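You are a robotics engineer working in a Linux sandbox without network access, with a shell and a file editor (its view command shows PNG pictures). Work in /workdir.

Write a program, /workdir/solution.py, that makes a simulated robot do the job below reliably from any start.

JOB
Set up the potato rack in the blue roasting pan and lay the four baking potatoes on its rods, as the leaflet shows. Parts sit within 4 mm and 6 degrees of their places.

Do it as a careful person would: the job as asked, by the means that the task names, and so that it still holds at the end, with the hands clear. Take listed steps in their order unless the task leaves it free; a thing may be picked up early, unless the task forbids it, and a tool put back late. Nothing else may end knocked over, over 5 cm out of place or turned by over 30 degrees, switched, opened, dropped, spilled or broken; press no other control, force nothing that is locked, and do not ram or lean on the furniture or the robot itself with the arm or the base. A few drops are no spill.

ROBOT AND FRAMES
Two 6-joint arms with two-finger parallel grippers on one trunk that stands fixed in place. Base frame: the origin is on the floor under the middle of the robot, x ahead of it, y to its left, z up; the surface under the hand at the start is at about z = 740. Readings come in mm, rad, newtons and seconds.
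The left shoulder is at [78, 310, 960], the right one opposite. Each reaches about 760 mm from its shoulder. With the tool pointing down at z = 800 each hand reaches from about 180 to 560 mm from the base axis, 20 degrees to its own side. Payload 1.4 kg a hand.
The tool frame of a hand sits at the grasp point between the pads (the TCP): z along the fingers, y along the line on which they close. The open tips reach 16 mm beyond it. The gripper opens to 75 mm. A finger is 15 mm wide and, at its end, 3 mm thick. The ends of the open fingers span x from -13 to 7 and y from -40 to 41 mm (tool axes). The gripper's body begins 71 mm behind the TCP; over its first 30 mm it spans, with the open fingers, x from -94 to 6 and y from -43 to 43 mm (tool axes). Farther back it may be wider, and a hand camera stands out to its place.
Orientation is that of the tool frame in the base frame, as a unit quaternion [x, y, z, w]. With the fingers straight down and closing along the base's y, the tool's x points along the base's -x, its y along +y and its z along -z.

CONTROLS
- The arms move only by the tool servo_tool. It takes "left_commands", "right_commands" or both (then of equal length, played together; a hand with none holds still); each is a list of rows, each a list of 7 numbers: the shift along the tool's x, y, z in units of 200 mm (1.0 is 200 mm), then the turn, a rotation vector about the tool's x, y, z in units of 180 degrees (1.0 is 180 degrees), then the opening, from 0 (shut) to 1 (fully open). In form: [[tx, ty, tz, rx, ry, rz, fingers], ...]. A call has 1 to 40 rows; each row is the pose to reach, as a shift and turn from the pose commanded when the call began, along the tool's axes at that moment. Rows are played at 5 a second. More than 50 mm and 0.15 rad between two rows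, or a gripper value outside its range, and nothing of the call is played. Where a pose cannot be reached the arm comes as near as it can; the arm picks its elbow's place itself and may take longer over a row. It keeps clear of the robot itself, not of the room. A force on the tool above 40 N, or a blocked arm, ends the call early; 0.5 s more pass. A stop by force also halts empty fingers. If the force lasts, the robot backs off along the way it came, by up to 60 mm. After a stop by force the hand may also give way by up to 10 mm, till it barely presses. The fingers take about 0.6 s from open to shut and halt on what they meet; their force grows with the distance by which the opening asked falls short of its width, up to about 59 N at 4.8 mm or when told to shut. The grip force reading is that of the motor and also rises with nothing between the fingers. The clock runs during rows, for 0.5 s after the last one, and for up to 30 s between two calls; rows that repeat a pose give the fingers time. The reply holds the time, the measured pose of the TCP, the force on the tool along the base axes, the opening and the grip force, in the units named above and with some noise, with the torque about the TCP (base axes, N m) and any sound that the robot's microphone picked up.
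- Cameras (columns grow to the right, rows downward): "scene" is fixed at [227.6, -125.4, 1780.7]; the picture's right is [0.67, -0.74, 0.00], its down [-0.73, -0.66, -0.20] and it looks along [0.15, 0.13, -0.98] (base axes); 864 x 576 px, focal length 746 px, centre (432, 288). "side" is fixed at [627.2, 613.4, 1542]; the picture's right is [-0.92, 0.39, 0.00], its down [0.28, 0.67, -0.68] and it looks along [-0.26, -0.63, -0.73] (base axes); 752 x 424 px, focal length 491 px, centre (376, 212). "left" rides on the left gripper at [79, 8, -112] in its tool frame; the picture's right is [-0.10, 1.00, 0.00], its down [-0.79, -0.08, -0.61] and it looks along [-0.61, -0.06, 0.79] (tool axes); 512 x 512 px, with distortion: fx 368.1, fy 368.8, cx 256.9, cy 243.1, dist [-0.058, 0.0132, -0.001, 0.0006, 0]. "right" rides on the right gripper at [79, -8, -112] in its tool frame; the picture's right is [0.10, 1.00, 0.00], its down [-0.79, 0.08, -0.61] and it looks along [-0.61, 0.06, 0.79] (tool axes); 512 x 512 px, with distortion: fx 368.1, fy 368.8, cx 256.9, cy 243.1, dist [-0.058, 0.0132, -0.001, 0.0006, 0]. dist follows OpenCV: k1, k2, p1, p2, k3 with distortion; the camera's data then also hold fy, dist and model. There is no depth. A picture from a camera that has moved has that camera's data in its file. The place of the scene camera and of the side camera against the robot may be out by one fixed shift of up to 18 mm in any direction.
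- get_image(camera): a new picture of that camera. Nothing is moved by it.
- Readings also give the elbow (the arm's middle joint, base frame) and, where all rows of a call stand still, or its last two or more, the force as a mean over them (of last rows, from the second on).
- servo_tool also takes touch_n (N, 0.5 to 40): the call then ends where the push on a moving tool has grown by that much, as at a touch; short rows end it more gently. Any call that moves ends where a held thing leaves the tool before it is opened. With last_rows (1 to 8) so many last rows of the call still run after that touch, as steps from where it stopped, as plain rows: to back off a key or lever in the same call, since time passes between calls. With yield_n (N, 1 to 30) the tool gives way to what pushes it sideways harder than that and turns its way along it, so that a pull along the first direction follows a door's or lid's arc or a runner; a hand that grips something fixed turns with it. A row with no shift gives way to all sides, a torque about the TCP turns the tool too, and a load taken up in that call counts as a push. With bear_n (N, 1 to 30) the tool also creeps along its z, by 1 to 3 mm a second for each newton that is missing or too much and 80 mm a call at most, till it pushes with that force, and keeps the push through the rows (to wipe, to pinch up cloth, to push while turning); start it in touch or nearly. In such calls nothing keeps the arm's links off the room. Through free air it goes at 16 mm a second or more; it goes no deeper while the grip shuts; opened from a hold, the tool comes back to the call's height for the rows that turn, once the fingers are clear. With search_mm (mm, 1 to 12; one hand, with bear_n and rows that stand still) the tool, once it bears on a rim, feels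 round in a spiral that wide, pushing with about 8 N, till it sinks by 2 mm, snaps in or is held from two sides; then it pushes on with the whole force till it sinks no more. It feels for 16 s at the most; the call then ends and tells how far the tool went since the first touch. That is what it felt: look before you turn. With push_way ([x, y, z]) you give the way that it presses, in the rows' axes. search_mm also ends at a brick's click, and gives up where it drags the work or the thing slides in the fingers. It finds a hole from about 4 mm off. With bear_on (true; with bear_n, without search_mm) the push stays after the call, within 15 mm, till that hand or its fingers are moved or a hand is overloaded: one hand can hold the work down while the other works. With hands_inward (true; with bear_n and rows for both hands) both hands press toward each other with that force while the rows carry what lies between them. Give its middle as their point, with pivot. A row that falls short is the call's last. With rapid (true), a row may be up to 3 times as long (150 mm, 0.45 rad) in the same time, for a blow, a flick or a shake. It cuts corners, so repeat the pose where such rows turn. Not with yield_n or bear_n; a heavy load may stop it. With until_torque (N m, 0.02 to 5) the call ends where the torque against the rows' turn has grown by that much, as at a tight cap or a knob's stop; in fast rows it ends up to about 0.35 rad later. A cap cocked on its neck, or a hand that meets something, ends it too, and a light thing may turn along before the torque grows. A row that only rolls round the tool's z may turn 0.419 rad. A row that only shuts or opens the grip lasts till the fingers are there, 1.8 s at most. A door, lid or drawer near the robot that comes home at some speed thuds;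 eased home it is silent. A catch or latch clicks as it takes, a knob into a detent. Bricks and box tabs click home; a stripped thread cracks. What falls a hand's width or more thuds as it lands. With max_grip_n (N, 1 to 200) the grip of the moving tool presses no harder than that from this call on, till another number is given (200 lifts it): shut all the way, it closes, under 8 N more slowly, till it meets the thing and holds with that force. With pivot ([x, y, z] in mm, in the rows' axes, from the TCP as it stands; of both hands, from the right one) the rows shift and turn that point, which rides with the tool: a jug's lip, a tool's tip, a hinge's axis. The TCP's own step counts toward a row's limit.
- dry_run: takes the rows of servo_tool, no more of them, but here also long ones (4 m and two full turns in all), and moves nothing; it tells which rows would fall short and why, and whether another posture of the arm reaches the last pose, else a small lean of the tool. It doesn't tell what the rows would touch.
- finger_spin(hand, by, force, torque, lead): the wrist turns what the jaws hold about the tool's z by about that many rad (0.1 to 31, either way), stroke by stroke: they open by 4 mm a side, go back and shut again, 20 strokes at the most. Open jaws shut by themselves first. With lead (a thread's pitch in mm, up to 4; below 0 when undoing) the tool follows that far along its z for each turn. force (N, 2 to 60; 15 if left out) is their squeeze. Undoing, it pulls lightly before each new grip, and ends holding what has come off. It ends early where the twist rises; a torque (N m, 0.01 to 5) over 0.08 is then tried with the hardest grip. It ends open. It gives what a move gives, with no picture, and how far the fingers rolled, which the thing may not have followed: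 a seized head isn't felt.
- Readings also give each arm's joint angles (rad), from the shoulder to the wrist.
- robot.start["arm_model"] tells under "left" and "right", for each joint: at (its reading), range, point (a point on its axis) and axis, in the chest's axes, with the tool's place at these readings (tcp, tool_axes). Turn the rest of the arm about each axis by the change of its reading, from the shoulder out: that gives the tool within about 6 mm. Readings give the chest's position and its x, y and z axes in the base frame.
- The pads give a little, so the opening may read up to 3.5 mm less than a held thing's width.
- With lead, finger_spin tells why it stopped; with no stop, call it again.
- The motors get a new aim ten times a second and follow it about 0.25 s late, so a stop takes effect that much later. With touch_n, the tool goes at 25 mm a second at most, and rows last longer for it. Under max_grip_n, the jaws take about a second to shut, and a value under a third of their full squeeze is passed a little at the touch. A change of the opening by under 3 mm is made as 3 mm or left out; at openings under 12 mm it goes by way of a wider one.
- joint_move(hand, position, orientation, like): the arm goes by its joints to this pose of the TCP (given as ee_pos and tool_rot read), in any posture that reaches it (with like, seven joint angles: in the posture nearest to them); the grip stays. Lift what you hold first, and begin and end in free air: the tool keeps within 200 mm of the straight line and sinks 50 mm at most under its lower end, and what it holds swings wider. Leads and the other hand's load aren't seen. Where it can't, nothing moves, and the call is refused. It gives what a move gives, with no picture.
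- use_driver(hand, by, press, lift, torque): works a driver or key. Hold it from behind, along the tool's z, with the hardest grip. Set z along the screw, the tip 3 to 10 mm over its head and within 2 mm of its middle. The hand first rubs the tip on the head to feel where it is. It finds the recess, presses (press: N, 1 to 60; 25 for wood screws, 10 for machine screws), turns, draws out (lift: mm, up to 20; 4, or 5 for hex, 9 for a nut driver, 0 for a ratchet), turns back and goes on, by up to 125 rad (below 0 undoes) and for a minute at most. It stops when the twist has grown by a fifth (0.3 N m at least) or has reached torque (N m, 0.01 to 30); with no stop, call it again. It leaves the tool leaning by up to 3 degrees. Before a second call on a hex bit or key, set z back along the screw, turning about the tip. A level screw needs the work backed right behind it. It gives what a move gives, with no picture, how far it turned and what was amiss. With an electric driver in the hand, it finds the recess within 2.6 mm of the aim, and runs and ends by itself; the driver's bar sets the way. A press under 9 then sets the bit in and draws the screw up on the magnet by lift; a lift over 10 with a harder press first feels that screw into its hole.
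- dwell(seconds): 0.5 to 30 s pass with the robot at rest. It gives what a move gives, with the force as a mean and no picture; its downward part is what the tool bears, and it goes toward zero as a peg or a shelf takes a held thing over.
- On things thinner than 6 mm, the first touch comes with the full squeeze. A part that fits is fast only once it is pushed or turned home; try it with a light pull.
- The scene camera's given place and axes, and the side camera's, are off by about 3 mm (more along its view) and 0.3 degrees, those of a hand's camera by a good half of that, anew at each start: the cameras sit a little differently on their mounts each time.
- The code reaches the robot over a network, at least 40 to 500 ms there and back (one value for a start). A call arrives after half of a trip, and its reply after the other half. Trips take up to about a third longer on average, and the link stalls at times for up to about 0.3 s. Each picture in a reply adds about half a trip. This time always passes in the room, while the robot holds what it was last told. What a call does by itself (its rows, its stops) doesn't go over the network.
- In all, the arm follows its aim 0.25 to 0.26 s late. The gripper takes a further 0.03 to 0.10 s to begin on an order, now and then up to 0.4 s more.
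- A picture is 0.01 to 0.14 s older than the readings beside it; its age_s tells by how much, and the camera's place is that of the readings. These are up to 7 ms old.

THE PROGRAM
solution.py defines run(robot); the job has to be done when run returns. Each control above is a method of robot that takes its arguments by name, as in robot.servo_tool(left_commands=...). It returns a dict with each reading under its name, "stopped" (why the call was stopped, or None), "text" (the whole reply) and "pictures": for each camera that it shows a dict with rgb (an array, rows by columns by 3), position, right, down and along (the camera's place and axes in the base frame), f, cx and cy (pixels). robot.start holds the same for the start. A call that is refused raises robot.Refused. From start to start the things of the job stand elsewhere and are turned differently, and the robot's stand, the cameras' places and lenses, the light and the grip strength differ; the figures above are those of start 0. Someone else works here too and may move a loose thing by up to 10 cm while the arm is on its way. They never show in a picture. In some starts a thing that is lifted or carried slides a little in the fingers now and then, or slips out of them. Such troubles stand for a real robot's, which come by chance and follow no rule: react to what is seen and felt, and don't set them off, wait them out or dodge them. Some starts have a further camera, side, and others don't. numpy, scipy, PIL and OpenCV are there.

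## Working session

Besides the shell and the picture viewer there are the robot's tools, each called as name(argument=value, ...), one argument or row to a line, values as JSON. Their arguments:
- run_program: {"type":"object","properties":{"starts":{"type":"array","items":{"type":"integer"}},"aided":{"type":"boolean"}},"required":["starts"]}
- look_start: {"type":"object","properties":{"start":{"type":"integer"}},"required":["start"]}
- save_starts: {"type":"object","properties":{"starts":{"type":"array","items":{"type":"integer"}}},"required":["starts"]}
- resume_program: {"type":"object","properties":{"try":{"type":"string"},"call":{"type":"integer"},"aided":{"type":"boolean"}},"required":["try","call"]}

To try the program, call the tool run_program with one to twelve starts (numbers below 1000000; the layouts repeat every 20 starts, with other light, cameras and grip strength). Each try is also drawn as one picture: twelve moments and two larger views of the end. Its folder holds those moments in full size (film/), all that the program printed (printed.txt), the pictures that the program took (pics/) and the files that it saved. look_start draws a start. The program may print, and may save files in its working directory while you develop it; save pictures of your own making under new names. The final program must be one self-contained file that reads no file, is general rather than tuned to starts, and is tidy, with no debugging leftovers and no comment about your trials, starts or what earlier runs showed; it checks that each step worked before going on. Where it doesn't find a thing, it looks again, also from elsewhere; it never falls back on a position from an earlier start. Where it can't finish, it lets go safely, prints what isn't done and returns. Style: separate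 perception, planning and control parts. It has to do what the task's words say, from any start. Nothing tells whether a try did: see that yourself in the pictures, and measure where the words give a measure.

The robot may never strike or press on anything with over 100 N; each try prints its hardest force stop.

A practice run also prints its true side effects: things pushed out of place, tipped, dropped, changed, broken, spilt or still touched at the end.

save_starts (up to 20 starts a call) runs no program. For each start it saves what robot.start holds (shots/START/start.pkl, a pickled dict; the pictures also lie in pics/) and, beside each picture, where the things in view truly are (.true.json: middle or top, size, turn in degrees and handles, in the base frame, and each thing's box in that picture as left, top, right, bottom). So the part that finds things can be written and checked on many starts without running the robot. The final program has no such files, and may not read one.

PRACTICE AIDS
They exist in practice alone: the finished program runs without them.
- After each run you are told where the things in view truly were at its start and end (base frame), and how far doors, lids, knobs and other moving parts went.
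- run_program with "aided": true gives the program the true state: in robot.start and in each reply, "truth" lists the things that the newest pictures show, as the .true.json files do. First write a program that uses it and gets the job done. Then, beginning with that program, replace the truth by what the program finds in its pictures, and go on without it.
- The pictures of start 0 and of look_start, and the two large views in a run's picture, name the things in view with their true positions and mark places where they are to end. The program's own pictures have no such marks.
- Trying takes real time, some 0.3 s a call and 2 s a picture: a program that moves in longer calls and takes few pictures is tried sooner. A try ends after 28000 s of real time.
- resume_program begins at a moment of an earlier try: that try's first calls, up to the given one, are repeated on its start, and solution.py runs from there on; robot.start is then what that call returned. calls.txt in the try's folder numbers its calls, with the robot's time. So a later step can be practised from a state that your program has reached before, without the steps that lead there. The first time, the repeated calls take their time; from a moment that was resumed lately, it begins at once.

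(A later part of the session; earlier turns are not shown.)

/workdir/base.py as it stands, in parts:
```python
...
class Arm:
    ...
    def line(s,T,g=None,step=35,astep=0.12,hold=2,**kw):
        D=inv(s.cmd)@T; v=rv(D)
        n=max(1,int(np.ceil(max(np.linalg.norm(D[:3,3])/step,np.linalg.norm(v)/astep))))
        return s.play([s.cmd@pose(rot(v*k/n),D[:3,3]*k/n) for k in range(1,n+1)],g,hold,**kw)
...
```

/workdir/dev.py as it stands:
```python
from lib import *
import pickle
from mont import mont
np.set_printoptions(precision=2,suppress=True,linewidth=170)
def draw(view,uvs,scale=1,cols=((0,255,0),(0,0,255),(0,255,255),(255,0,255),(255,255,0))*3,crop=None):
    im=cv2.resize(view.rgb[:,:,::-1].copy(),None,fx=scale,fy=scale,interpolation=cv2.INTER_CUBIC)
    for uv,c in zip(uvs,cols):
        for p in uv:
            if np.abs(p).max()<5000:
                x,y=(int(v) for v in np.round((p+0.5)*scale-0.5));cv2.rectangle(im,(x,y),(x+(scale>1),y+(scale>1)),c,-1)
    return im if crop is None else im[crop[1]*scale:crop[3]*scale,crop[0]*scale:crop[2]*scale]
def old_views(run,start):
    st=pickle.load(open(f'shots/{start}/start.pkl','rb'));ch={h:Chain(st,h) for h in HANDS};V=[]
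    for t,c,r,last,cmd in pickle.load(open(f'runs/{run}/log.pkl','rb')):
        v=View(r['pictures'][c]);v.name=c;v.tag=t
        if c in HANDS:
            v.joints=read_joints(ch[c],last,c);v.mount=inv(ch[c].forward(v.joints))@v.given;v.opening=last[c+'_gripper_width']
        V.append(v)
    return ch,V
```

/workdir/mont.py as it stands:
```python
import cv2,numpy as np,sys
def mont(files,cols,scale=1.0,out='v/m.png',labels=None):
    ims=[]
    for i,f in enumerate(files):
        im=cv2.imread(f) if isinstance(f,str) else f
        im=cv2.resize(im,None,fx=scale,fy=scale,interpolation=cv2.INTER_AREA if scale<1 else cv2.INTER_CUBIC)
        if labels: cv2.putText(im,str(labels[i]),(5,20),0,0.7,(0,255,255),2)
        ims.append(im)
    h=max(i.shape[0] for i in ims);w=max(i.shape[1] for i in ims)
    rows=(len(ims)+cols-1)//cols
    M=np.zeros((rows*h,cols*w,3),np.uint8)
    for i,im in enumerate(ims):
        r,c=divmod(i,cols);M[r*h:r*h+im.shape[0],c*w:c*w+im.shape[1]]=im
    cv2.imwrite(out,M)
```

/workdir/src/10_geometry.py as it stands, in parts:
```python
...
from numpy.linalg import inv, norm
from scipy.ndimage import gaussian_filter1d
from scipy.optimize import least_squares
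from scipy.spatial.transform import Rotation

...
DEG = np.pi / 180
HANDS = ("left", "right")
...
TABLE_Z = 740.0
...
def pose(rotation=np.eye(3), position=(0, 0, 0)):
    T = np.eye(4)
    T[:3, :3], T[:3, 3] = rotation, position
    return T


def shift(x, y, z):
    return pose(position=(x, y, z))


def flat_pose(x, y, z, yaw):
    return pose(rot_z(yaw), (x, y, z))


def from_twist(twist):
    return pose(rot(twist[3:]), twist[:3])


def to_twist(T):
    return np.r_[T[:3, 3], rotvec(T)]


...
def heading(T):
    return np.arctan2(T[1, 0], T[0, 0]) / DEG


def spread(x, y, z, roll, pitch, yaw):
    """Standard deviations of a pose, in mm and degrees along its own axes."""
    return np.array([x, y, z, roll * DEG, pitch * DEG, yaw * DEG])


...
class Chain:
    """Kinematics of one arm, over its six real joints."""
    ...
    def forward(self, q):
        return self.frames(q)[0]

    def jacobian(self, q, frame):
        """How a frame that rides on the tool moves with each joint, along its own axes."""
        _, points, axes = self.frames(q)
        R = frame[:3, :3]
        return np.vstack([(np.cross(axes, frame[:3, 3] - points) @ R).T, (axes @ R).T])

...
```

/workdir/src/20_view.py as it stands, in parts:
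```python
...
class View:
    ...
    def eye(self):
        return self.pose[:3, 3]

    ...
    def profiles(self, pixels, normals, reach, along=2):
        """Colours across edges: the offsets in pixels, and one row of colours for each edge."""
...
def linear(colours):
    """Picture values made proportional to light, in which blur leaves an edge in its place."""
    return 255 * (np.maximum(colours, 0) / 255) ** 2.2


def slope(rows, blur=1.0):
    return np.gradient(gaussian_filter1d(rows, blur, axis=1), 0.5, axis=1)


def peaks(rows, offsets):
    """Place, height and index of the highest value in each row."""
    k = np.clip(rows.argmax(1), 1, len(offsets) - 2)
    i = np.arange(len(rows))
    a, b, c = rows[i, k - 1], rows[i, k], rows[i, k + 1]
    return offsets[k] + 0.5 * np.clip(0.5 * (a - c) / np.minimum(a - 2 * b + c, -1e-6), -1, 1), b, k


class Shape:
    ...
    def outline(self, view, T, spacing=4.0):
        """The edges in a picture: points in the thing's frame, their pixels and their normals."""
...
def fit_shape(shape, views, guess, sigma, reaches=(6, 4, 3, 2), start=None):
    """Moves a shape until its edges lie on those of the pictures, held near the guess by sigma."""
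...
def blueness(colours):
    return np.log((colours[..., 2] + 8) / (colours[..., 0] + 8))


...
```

View /workdir/v/a.png

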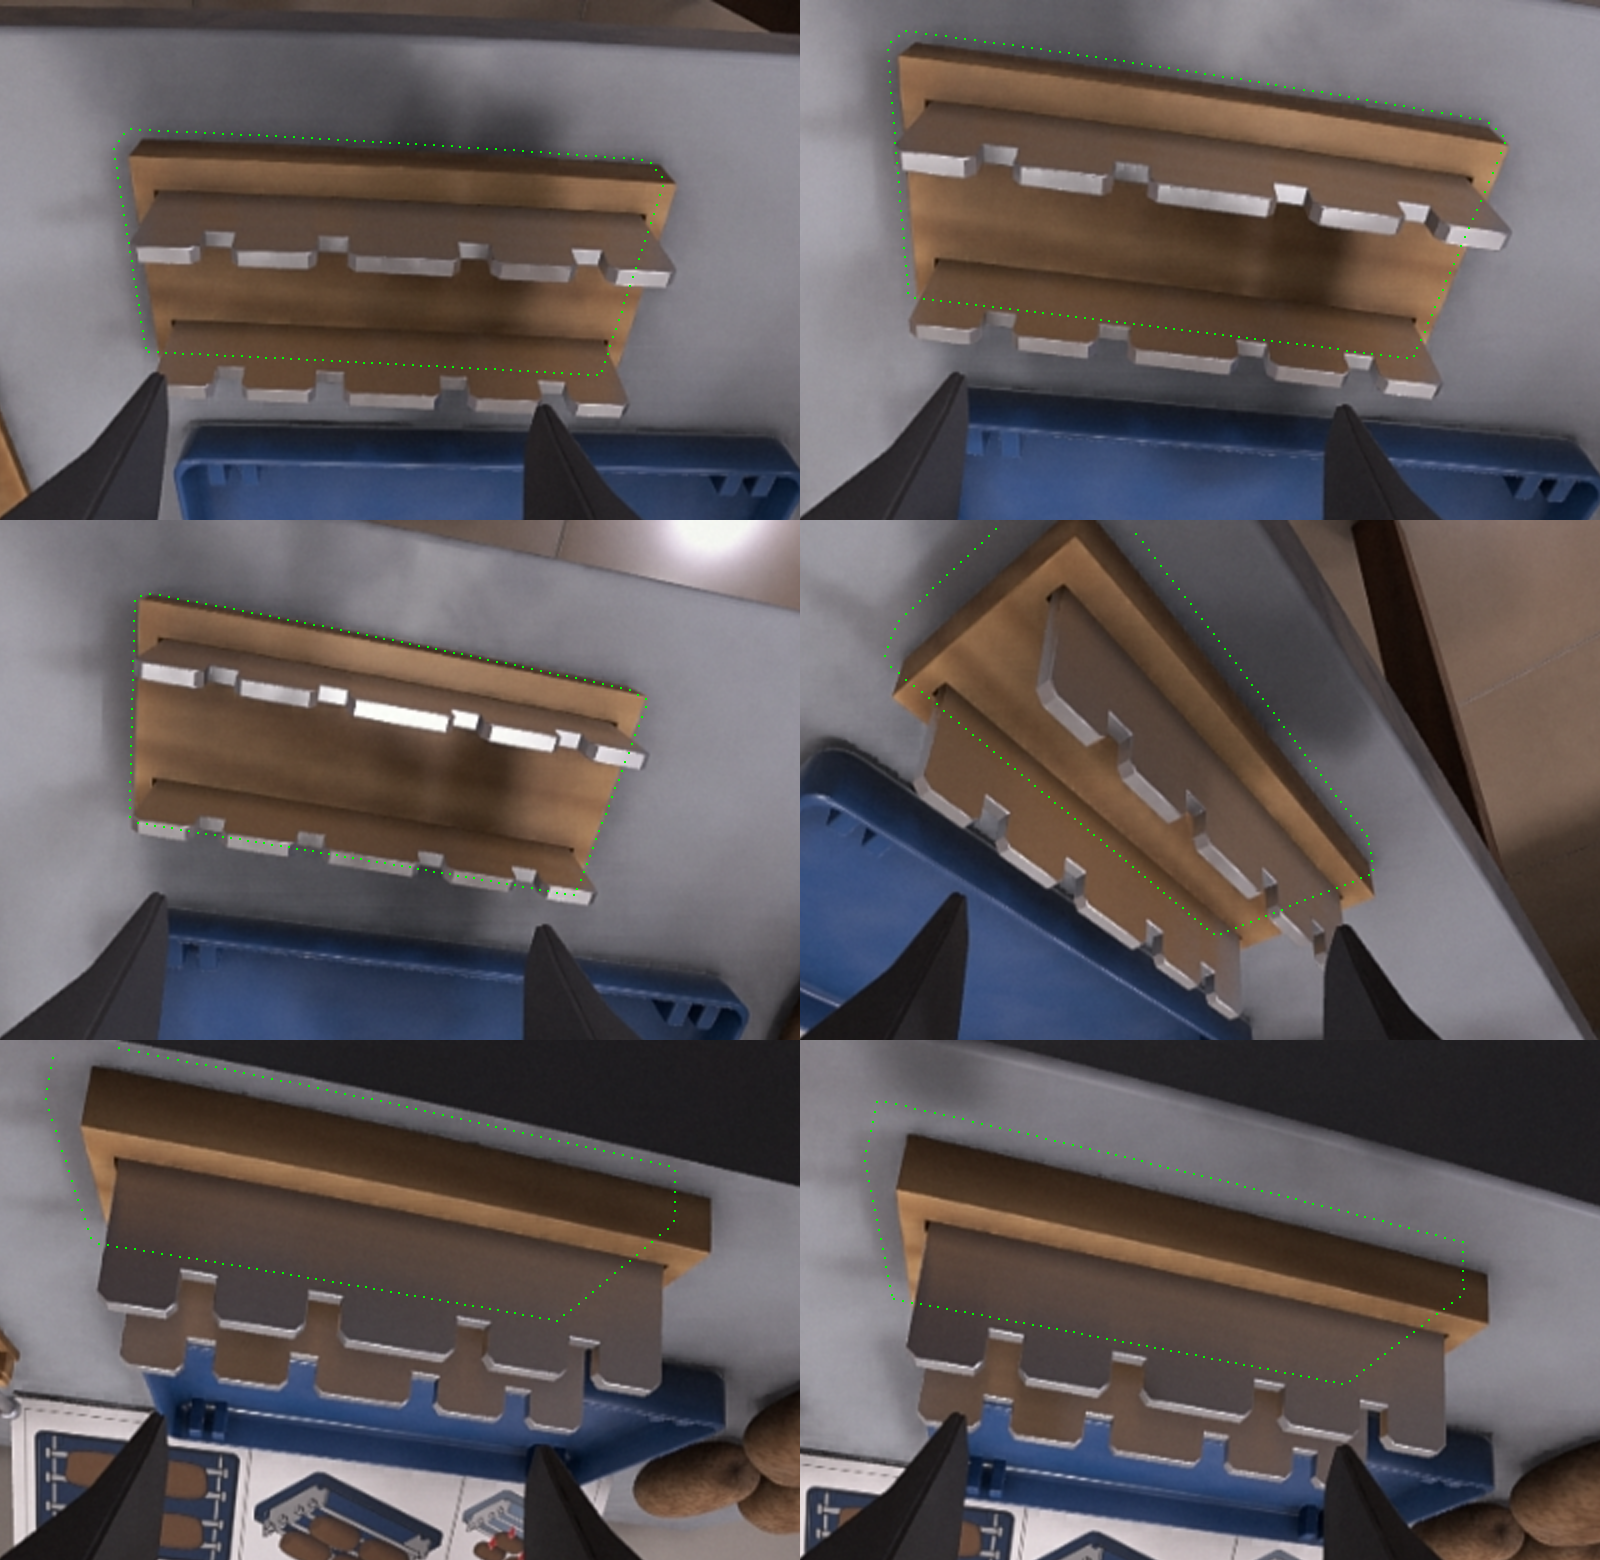

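```bash
cd /workdir; cat > m1.py <<'E'
from dev import *
V,pans,table=pickle.load(open('v16.pkl','rb'))
G=flat_pose(523.82,6.67,739.58,1.29)@inv(flat_pose(518,-1,740,1.0))
class Box(Convex):
    def __init__(s,a,b,z0,z1): super().__init__(list(itertools.product([-a,a],[-b,b],[z0,z1])))
    def match(self, view, pixels, normals, reach):
        offsets, colours = view.profiles(pixels, normals, reach + 4)
        smooth = gaussian_filter1d(colours, 1.0, axis=1)
        red = -blueness(smooth)
        rough, _, k = peaks(-slope(red, 1.5) * (np.abs(offsets) <= reach), offsets)
        i, inner, outer = np.arange(len(k)), np.maximum(k - 6, 0), np.minimum(k + 6, len(offsets) - 1)
        found, rise, _ = peaks(slope(linear(colours[..., 2])) * (np.abs(offsets - rough[:, None]) < 2.6), offsets)
        ok = (red[i, inner] - red[i, outer] > 0.3) & (red[i, inner] > 0.5)& (red[i, outer] < 0.2)
        return found, ok
H=Box(38,88,0,18)
T=G@flat_pose(357,-48.5,740,-1)
print(to_twist(T))
ims=[]
for i in range(10,23):
    v=V[i];f=fit_shape(H,[v],T,spread(10,10,10,2,2,3),(22,16,10,6,4,3,2))
    t=to_twist(f.pose);print(i,t[:3],t[3:]/DEG,f.count,round(f.share,2),'eye',v.eye)
    p,uv,n=H.outline(v,f.pose)
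    if i in (10,11,12,15,20,21): ims.append(draw(v,[uv],2,crop=(80,0,480,260)))
mont(ims,2,1,'v/a.png')
E
python3 m1.py; cat t10.py
```

```text
[363.06 -41.64 739.58   0.     0.    -0.01]
10 [364.45 -36.54 743.16] [-0.99 -2.07 -0.53] 84 0.51 eye [241.09 -52.35 995.45]
11 [364.85 -39.34 739.8 ] [ 0.5   1.03 -0.08] 56 0.31 eye [271.04 -62.31 979.63]
12 [362.36 -41.28 737.94] [1.21 0.87 0.11] 78 0.49 eye [ 290.35  -67.41 1024.31]
13 [357.22 -38.44 736.62] [ 0.15 -1.17  0.18] 56 0.35 eye [320.87 -84.25 969.03]
14 [363.41 -35.48 740.93] [-0.01 -0.73 -0.03] 83 0.58 eye [ 305.93 -121.84  971.74]
15 [363.35 -39.53 755.78] [-3.62 -3.13 -1.89] 68 0.46 eye [ 246.22 -183.61  948.37]
16 [364.9  -32.84 743.1 ] [ 0.46 -0.77 -0.12] 65 0.42 eye [ 271.77 -169.22  924.45]
17 [374.15   4.41 709.26] [ 2.84 -0.39 -0.48] 60 0.56 eye [ 352.11 -186.37  945.4 ]
18 [362.74 -14.36 705.38] [ 1.97 -1.47 -0.28] 72 0.52 eye [ 372.73 -125.61 1018.69]
19 [361.75 -34.49 740.15] [ 0.15 -0.56 -0.05] 71 0.54 eye [ 402.54 -129.86  976.03]
20 [359.64 -31.22 749.34] [-0.34 -0.75 -1.58] 89 0.54 eye [144.77 -69.76 880.76]
21 [362.17 -32.76 748.95] [-0.27 -0.38 -1.58] 92 0.56 eye [147.55 -82.6  883.45]
22 [362.94 -33.83 748.72] [-0.85 -0.59 -1.93] 93 0.55 eye [163.7  -87.64 897.35]
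from dev import *
import json
ims=[]
for i in range(20):
    st=pickle.load(open(f'shots/{i}/start.pkl','rb'))
    t=[x for x in json.load(open(f'shots/{i}/pics/000_scene.true.json'))['things'] if x['name']=='roasting pan'][0]
    v=View(st['pictures']['scene']);G=flat_pose(*t['centre'][:2],740,t['yaw']+90)
    f=fit_shape(PAN,[v],G,spread(20,20,40,.4,.4,4),(20,12,6,3,3))
    ch={h:Chain(st,h) for h in HANDS}
    m=[to_twist(inv(ch[h].forward(read_joints(ch[h],st,h)))@View(st['pictures'][h]).given) for h in HANDS]
    print(i,f.count,round(f.share,2),to_twist(inv(G)@f.pose)/[1,1,1,DEG,DEG,DEG],m[0][:3],m[0][3:]/DEG,m[1][:3],st['pictures']['left']['f'])
    if i in(16,14,4):
        u=PAN.outline(v,f.pose)[1];c=u.mean(0).astype(int);ims.append(draw(v,[u],3,crop=(c[0]-120,c[1]-90,c[0]+120,c[1]+90)))
mont(ims,3,1,'v/a.png')
```

```bash
cd /workdir; cat > src/30_calib.py <<'E'
def adjoint(T):
    """Carries a small motion of a frame over to the frame T that rides on it."""
    R, (x, y, z) = T[:3, :3].T, T[:3, 3]
    return np.block([[R, -R @ np.array([[0, -z, y], [z, 0, -x], [-y, x, 0]])], [np.zeros((3, 3)), R]])


class Calibration:
    """Where the hands and cameras truly are, worked out from sightings of things on the table.

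    Each arm has an offset in every joint and its camera sits a little off on its mount. The
    unknowns are these, the table's height, and x, y and yaw of each mark (a thing that stood
    still while it was sighted).
    """

    PLAY = 0.2 * DEG
    ARM = np.r_[np.full(6, 2.0 * DEG), spread(1.5, 1.5, 1.5, 0.2, 0.2, 0.2)]
    TABLE = 24

    def __init__(self, chains):
        self.chains = chains
        self.prior = np.zeros(25)
        self.sigma = np.r_[self.ARM, self.ARM, 2.0]
        self.values = self.prior.copy()
        self.covariance = np.diag(self.sigma ** 2)
        self.sightings = []

    @property
    def table(self):
        return TABLE_Z + self.values[self.TABLE]

    def offsets(self, hand):
        return self.values[12 * HANDS.index(hand):][:6]

    def mount_error(self, hand):
        return from_twist(self.values[12 * HANDS.index(hand) + 6:][:6])

    def tool(self, hand, q):
        return self.chains[hand].forward(q + self.offsets(hand))

    def camera(self, view):
        return self.tool(view.name, view.joints) @ view.mount @ self.mount_error(view.name)

    def new_mark(self, T, doubt):
        """Adds a mark believed at T, give or take so many mm, and returns its handle."""
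        start = [T[0, 3], T[1, 3], heading(T) * DEG]
        sigma = [doubt, doubt, doubt / 200]
        self.prior, self.values = np.r_[self.prior, start], np.r_[self.values, start]
        self.sigma = np.r_[self.sigma, sigma]
        self.covariance = block_diag(self.covariance, np.diag(np.square(sigma)))
        return len(self.values) - 3

    def mark(self, k):
        return flat_pose(*self.values[k:k + 2], self.table, self.values[k + 2] / DEG)

    def _model(self, view, k):
        """How the mark's place in the camera changes with the unknowns, and the noise in it."""
        at, arm = self.mark(k), 12 * HANDS.index(view.name)
        joints = self.chains[view.name].jacobian(view.joints + self.offsets(view.name), at)
        J = np.zeros((6, len(self.values)))
        J[:, arm:arm + 6] = -joints
        J[:, arm + 6:arm + 12] = -adjoint(inv(self.camera(view)) @ at)
        J[:3, k:k + 2], J[5, k + 2], J[2, self.TABLE] = at[:2, :3].T, 1, 1
        return J, joints @ joints.T * self.PLAY ** 2 + np.diag(spread(0.5, 0.5, 0.5, 0.1, 0.1, 0.1) ** 2)

    def doubt(self, view, k):
        """The covariance of where a mark will be found by a view."""
        J, noise = self._model(view, k)
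        return J @ self.covariance @ J.T + noise

    def add(self, view, k, fit):
        self.sightings.append((view, k, inv(view.pose) @ fit.measured, inv(fit.information + 1e-9 * np.eye(6))))
        self.solve()

    def solve(self):
        """Updates the unknowns, and returns how badly each sighting agrees with them."""
        for _ in range(3):
            information = np.diag(self.sigma ** -2.0)
            pull, misses = (self.prior - self.values) / self.sigma ** 2, []
            for view, k, seen, covariance in self.sightings:
                J, noise = self._model(view, k)
                miss = to_twist(inv(self.mark(k)) @ self.camera(view) @ seen)
                weight = inv(covariance + noise)
                misses.append(np.sqrt(abs(miss @ weight @ miss)))
                weight = weight * min(1.0, 3.5 / misses[-1])
                information, pull = information + J.T @ weight @ J, pull + J.T @ weight @ miss
            self.covariance = inv(information)
            self.values = self.values + self.covariance @ pull
        return np.array(misses)


def read_tool(reading, hand):
    return pose(Rotation.from_quat(reading[hand + "_tool_rot"]).as_matrix(), reading[hand + "_ee_pos"])


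def read_joints(chain, reading, hand):
    """The joint angles, made finer by the reading of the tool's place."""
    q = np.array(reading[hand + "_joint angles"])[Chain.JOINTS]
    tool = chain.forward(q)
    J = chain.jacobian(q, shift(*tool[:3, 3]))[:3]
    miss = np.array(reading[hand + "_ee_pos"]) - tool[:3, 3]
    return q + J.T @ np.linalg.solve(J @ J.T + (0.1 / 0.0004) ** 2 * np.eye(3), miss)


E
python3 - <<'E'
import re
p='/workdir/src/10_geometry.py';s=open(p).read()
s=s.replace("from scipy.ndimage","from scipy.linalg import block_diag\nfrom scipy.ndimage").replace("from scipy.optimize import least_squares\n","")
open(p,'w').write(s)
E
python3 -c "
from dev import *
V,pans,table=pickle.load(open('v16.pkl','rb'))
mont([V[i].rgb[:,:,::-1].copy() for i in list(range(0,10))+list(range(33,43))],5,0.6,'v/a.png',list(range(0,10))+list(range(33,43)))
"
```

```text
(no output)
```

View /workdir/v/a.png

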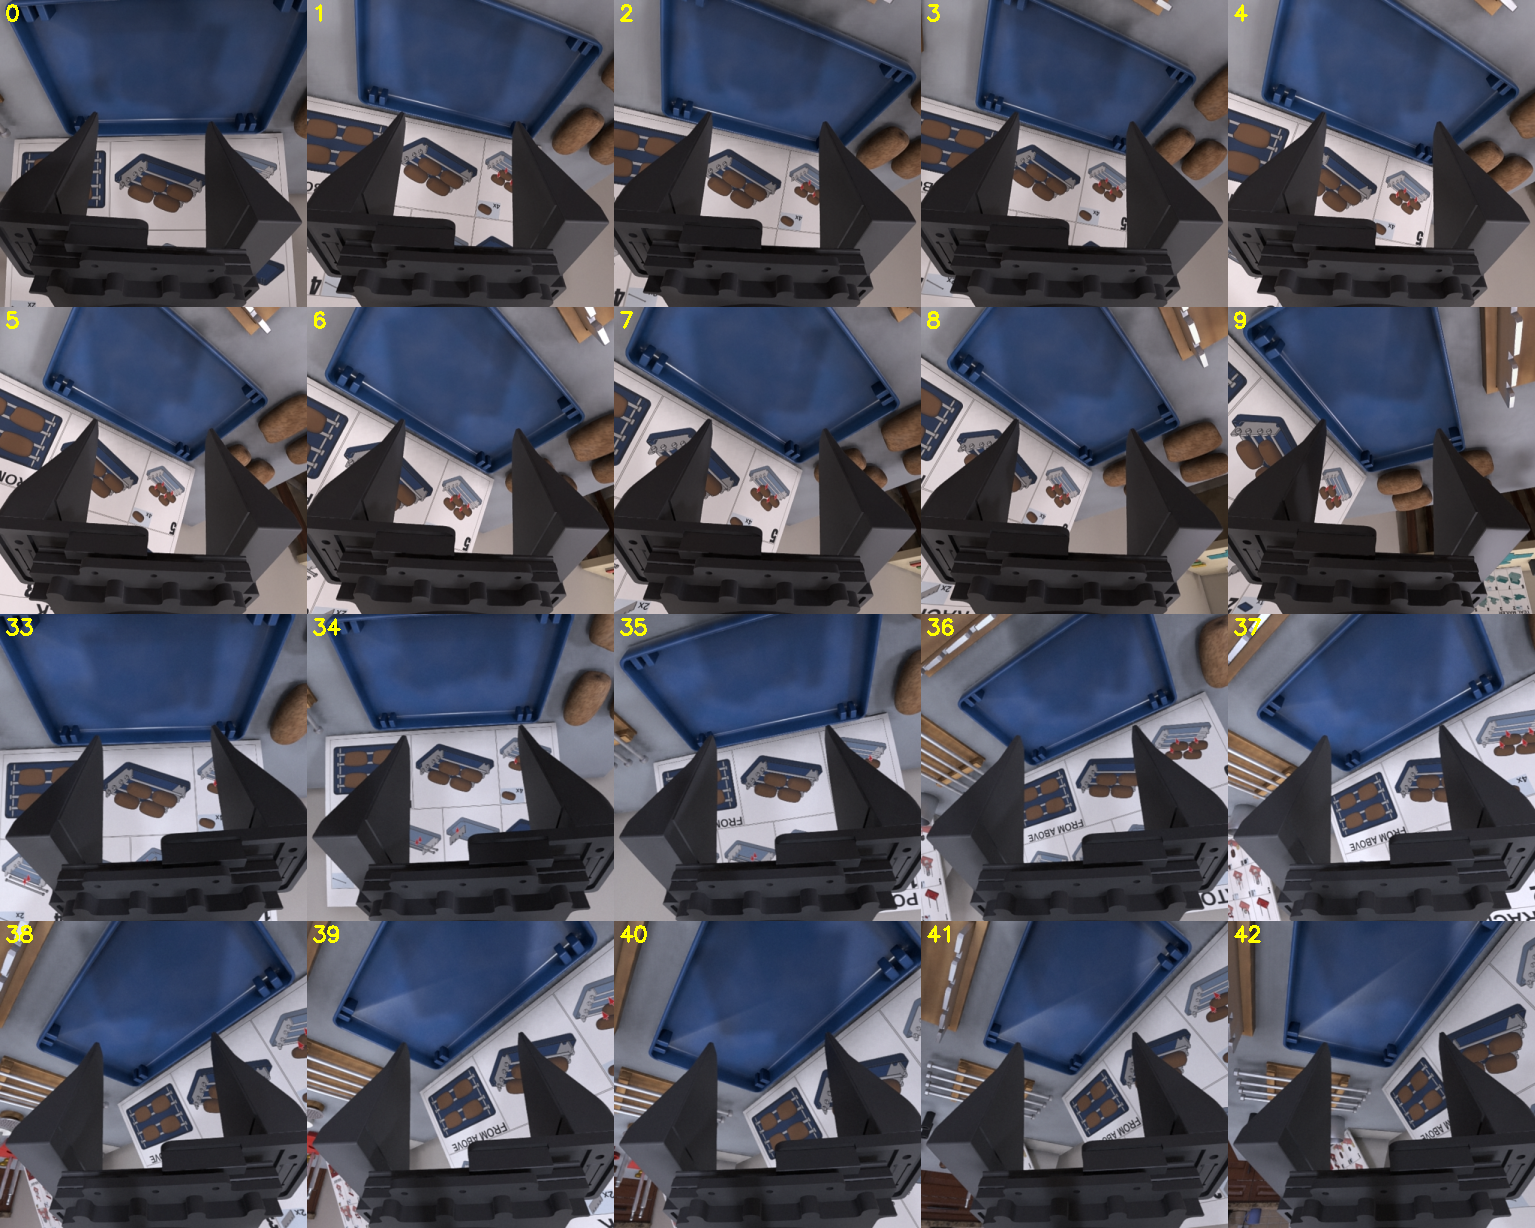

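```bash
cd /workdir; python3 -c "
from dev import *
for run,s in (('002_start16',16),('003_start3',3),('004_start5',5),('005_start16',16)):
    try:
        ch,V=old_views(run,s);print(run,[(i,v.name,round(v.opening)) for i,v in enumerate(V) if v.name in HANDS and v.opening<70])
    except Exception as e: print(run,e)
"; ls runs/*; cat runs/005_start16/solution.py | tail -50
```

```text
002_start16 not enough values to unpack (expected 5, got 3)
003_start3 [(0, 'right', 5), (2, 'right', 5), (4, 'right', 4), (6, 'right', 6), (8, 'right', 6), (10, 'right', 5), (12, 'right', 5), (14, 'right', 5), (16, 'right', 6), (18, 'right', 4), (20, 'right', 5), (22, 'left', 5), (24, 'left', 6), (26, 'left', 6), (28, 'left', 6), (30, 'left', 5), (32, 'left', 6), (34, 'left', 5), (36, 'left', 6), (38, 'left', 6), (40, 'left', 6), (42, 'left', 5)]
004_start5 [Errno 2] No such file or directory: 'runs/004_start5/log.pkl'
005_start16 []
runs/002_start16:
calls.txt
film
film.png
log.pkl
pics
printed.txt
solution.py

runs/003_start3:
calls.txt
film
film.png
log.pkl
pics
printed.txt
solution.py

runs/004_start5:
calls.txt
film
film.png
pics
printed.txt
solution.py

runs/005_start16:
calls.txt
film
film.png
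log.pkl
pics
printed.txt
solution.py
    def go(s,T,g=None,hold=2):
        q0,_=s.ch.ik(s.cmd,joints(s.last,s.h)); q1=s.ok(T)
        if q1 is None: return None
        n=1
        while True:
            Ts=[s.ch.fk(q0+(q1-q0)*k/n) for k in range(n+1)]
            if all(np.linalg.norm(a[:3,3]-b[:3,3])<40 and np.linalg.norm(rv(inv(a)@b))<0.13 for a,b in zip(Ts,Ts[1:])): break
            n+=1
        return s.play(Ts[1:],g,hold)
    def jm(s,T):
        r=s.r.joint_move(hand=s.h,position=[float(x) for x in T[:3,3]],orientation=[float(x) for x in Rot.from_matrix(T[:3,:3]).as_quat()])
        s.cmd=T;s.last=r;return r
    def snap(s,tag,cams=None):
        for c in cams or [s.h]:
            r=s.r.get_image(camera=c); LOG.append((tag,c,r,s.last,s.cmd))
        return r
def save(): pickle.dump(LOG,open('log.pkl','wb'))
def look(P,d,R,h,row=120):
    # tool pose with orientation R such that P is seen at distance d in picture row
    a=np.radians(37.7)+np.arctan((row-243)/368)
    ray=np.array([-np.sin(a),(0.06 if h=='right' else -0.06),np.cos(a)])
    c=np.array([79,-8 if h=='right' else 8,-112])
    return pose(R,np.asarray(P,float)-R@(c+unit(ray)*d))
def run(robot):
    rng=np.random.default_rng(2)
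    pc=np.array([518,-1,754.])
    for h,sg in(('right',-1),('left',1)):
        A=Arm(robot,h)
        A.go(pose(DOWN,[330,sg*330,950]))
        jobs=[('pan',pc,10,(240,330),(-10,70),(0,20),(100,140),850)]
        if h=='right': jobs+=[('holder',[357,-48,775],10,(160,260),(-10,110),(-5,40),(90,150),835),('face',[333,-48,785],3,(150,220),(0,10),(35,50),(120,160),815),('rest',[486,-283,760],10,(160,300),(-60,100),(-5,30),(90,170),805)]
        else: jobs+=[('pot',[434,190,760],16,(130,200),(-70,110),(-5,45),(90,140),812),('pot2',[436,288,760],8,(130,200),(-70,110),(-5,45),(90,140),812)]
        for name,P,N,dr,yr,tr,rr,zmin in jobs:
            n=0;Ts=[]
            for _ in range(5000):
                yaw=rng.uniform(*yr);R=Rz(-sg*yaw)@Ry(-rng.uniform(*tr))@DOWN
                T=look(P,rng.uniform(*dr),R,h,rng.uniform(*rr))
                cam=(T@[79,0,-112,1])
                if T[2,3]<zmin or cam[2]<850 or cam[0]<130 or T[0,3]>pc[0]+50 or A.ok(T) is None: continue
                Ts.append((yaw,T));n+=1
                if n==N: break
            up=A.cmd.copy();up[2,3]=max(up[2,3],880);A.go(up)
            for n,(y,T) in enumerate(sorted(Ts,key=lambda t:t[0])):
                if n==0:
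                    up=T.copy();up[2,3]=max(up[2,3],880);A.go(up)
                A.go(T,g=1.0,hold=3); A.snap(name)
        up=A.cmd.copy();up[2,3]=max(up[2,3],880);A.go(up)
        A.go(pose(DOWN,[300,sg*420,950]))
    A.snap('end',['scene','side'])
    save()
```

```bash
cd /workdir; python3 -c "
from dev import *
ch,V=old_views('003_start3',3)
ch,W=old_views('005_start16',16)
def g(v):
    im=np.clip(255*(v.rgb[:,:,::-1]/255.)**0.6,0,255).astype(np.uint8).copy()
    im=cv2.resize(im,None,fx=1.5,fy=1.5,interpolation=cv2.INTER_CUBIC)
    for k in range(0,512,50):
        cv2.line(im,(int(k*1.5),0),(int(k*1.5),768),(0,255,0),1);cv2.line(im,(0,int(k*1.5)),(768,int(k*1.5)),(0,255,0),1)
    return im
mont([g(V[2]),g(V[3]),g(V[24]),g(V[25])],2,1,'v/a.png')
print(V[2].opening,V[3].opening,V[2].focal,V[2].centre,V[24].focal,V[24].centre,V[2].mount)
"
```

```text
5.0 74.7 [368.1 368.8] [256.4 242.6] [368.1 368.8] [256.4 242.6] [[   0.1    -0.79   -0.61   78.92]
 [   1.      0.08    0.06   -7.96]
 [   0.     -0.61    0.79 -112.56]
 [   0.      0.      0.      1.  ]]
```

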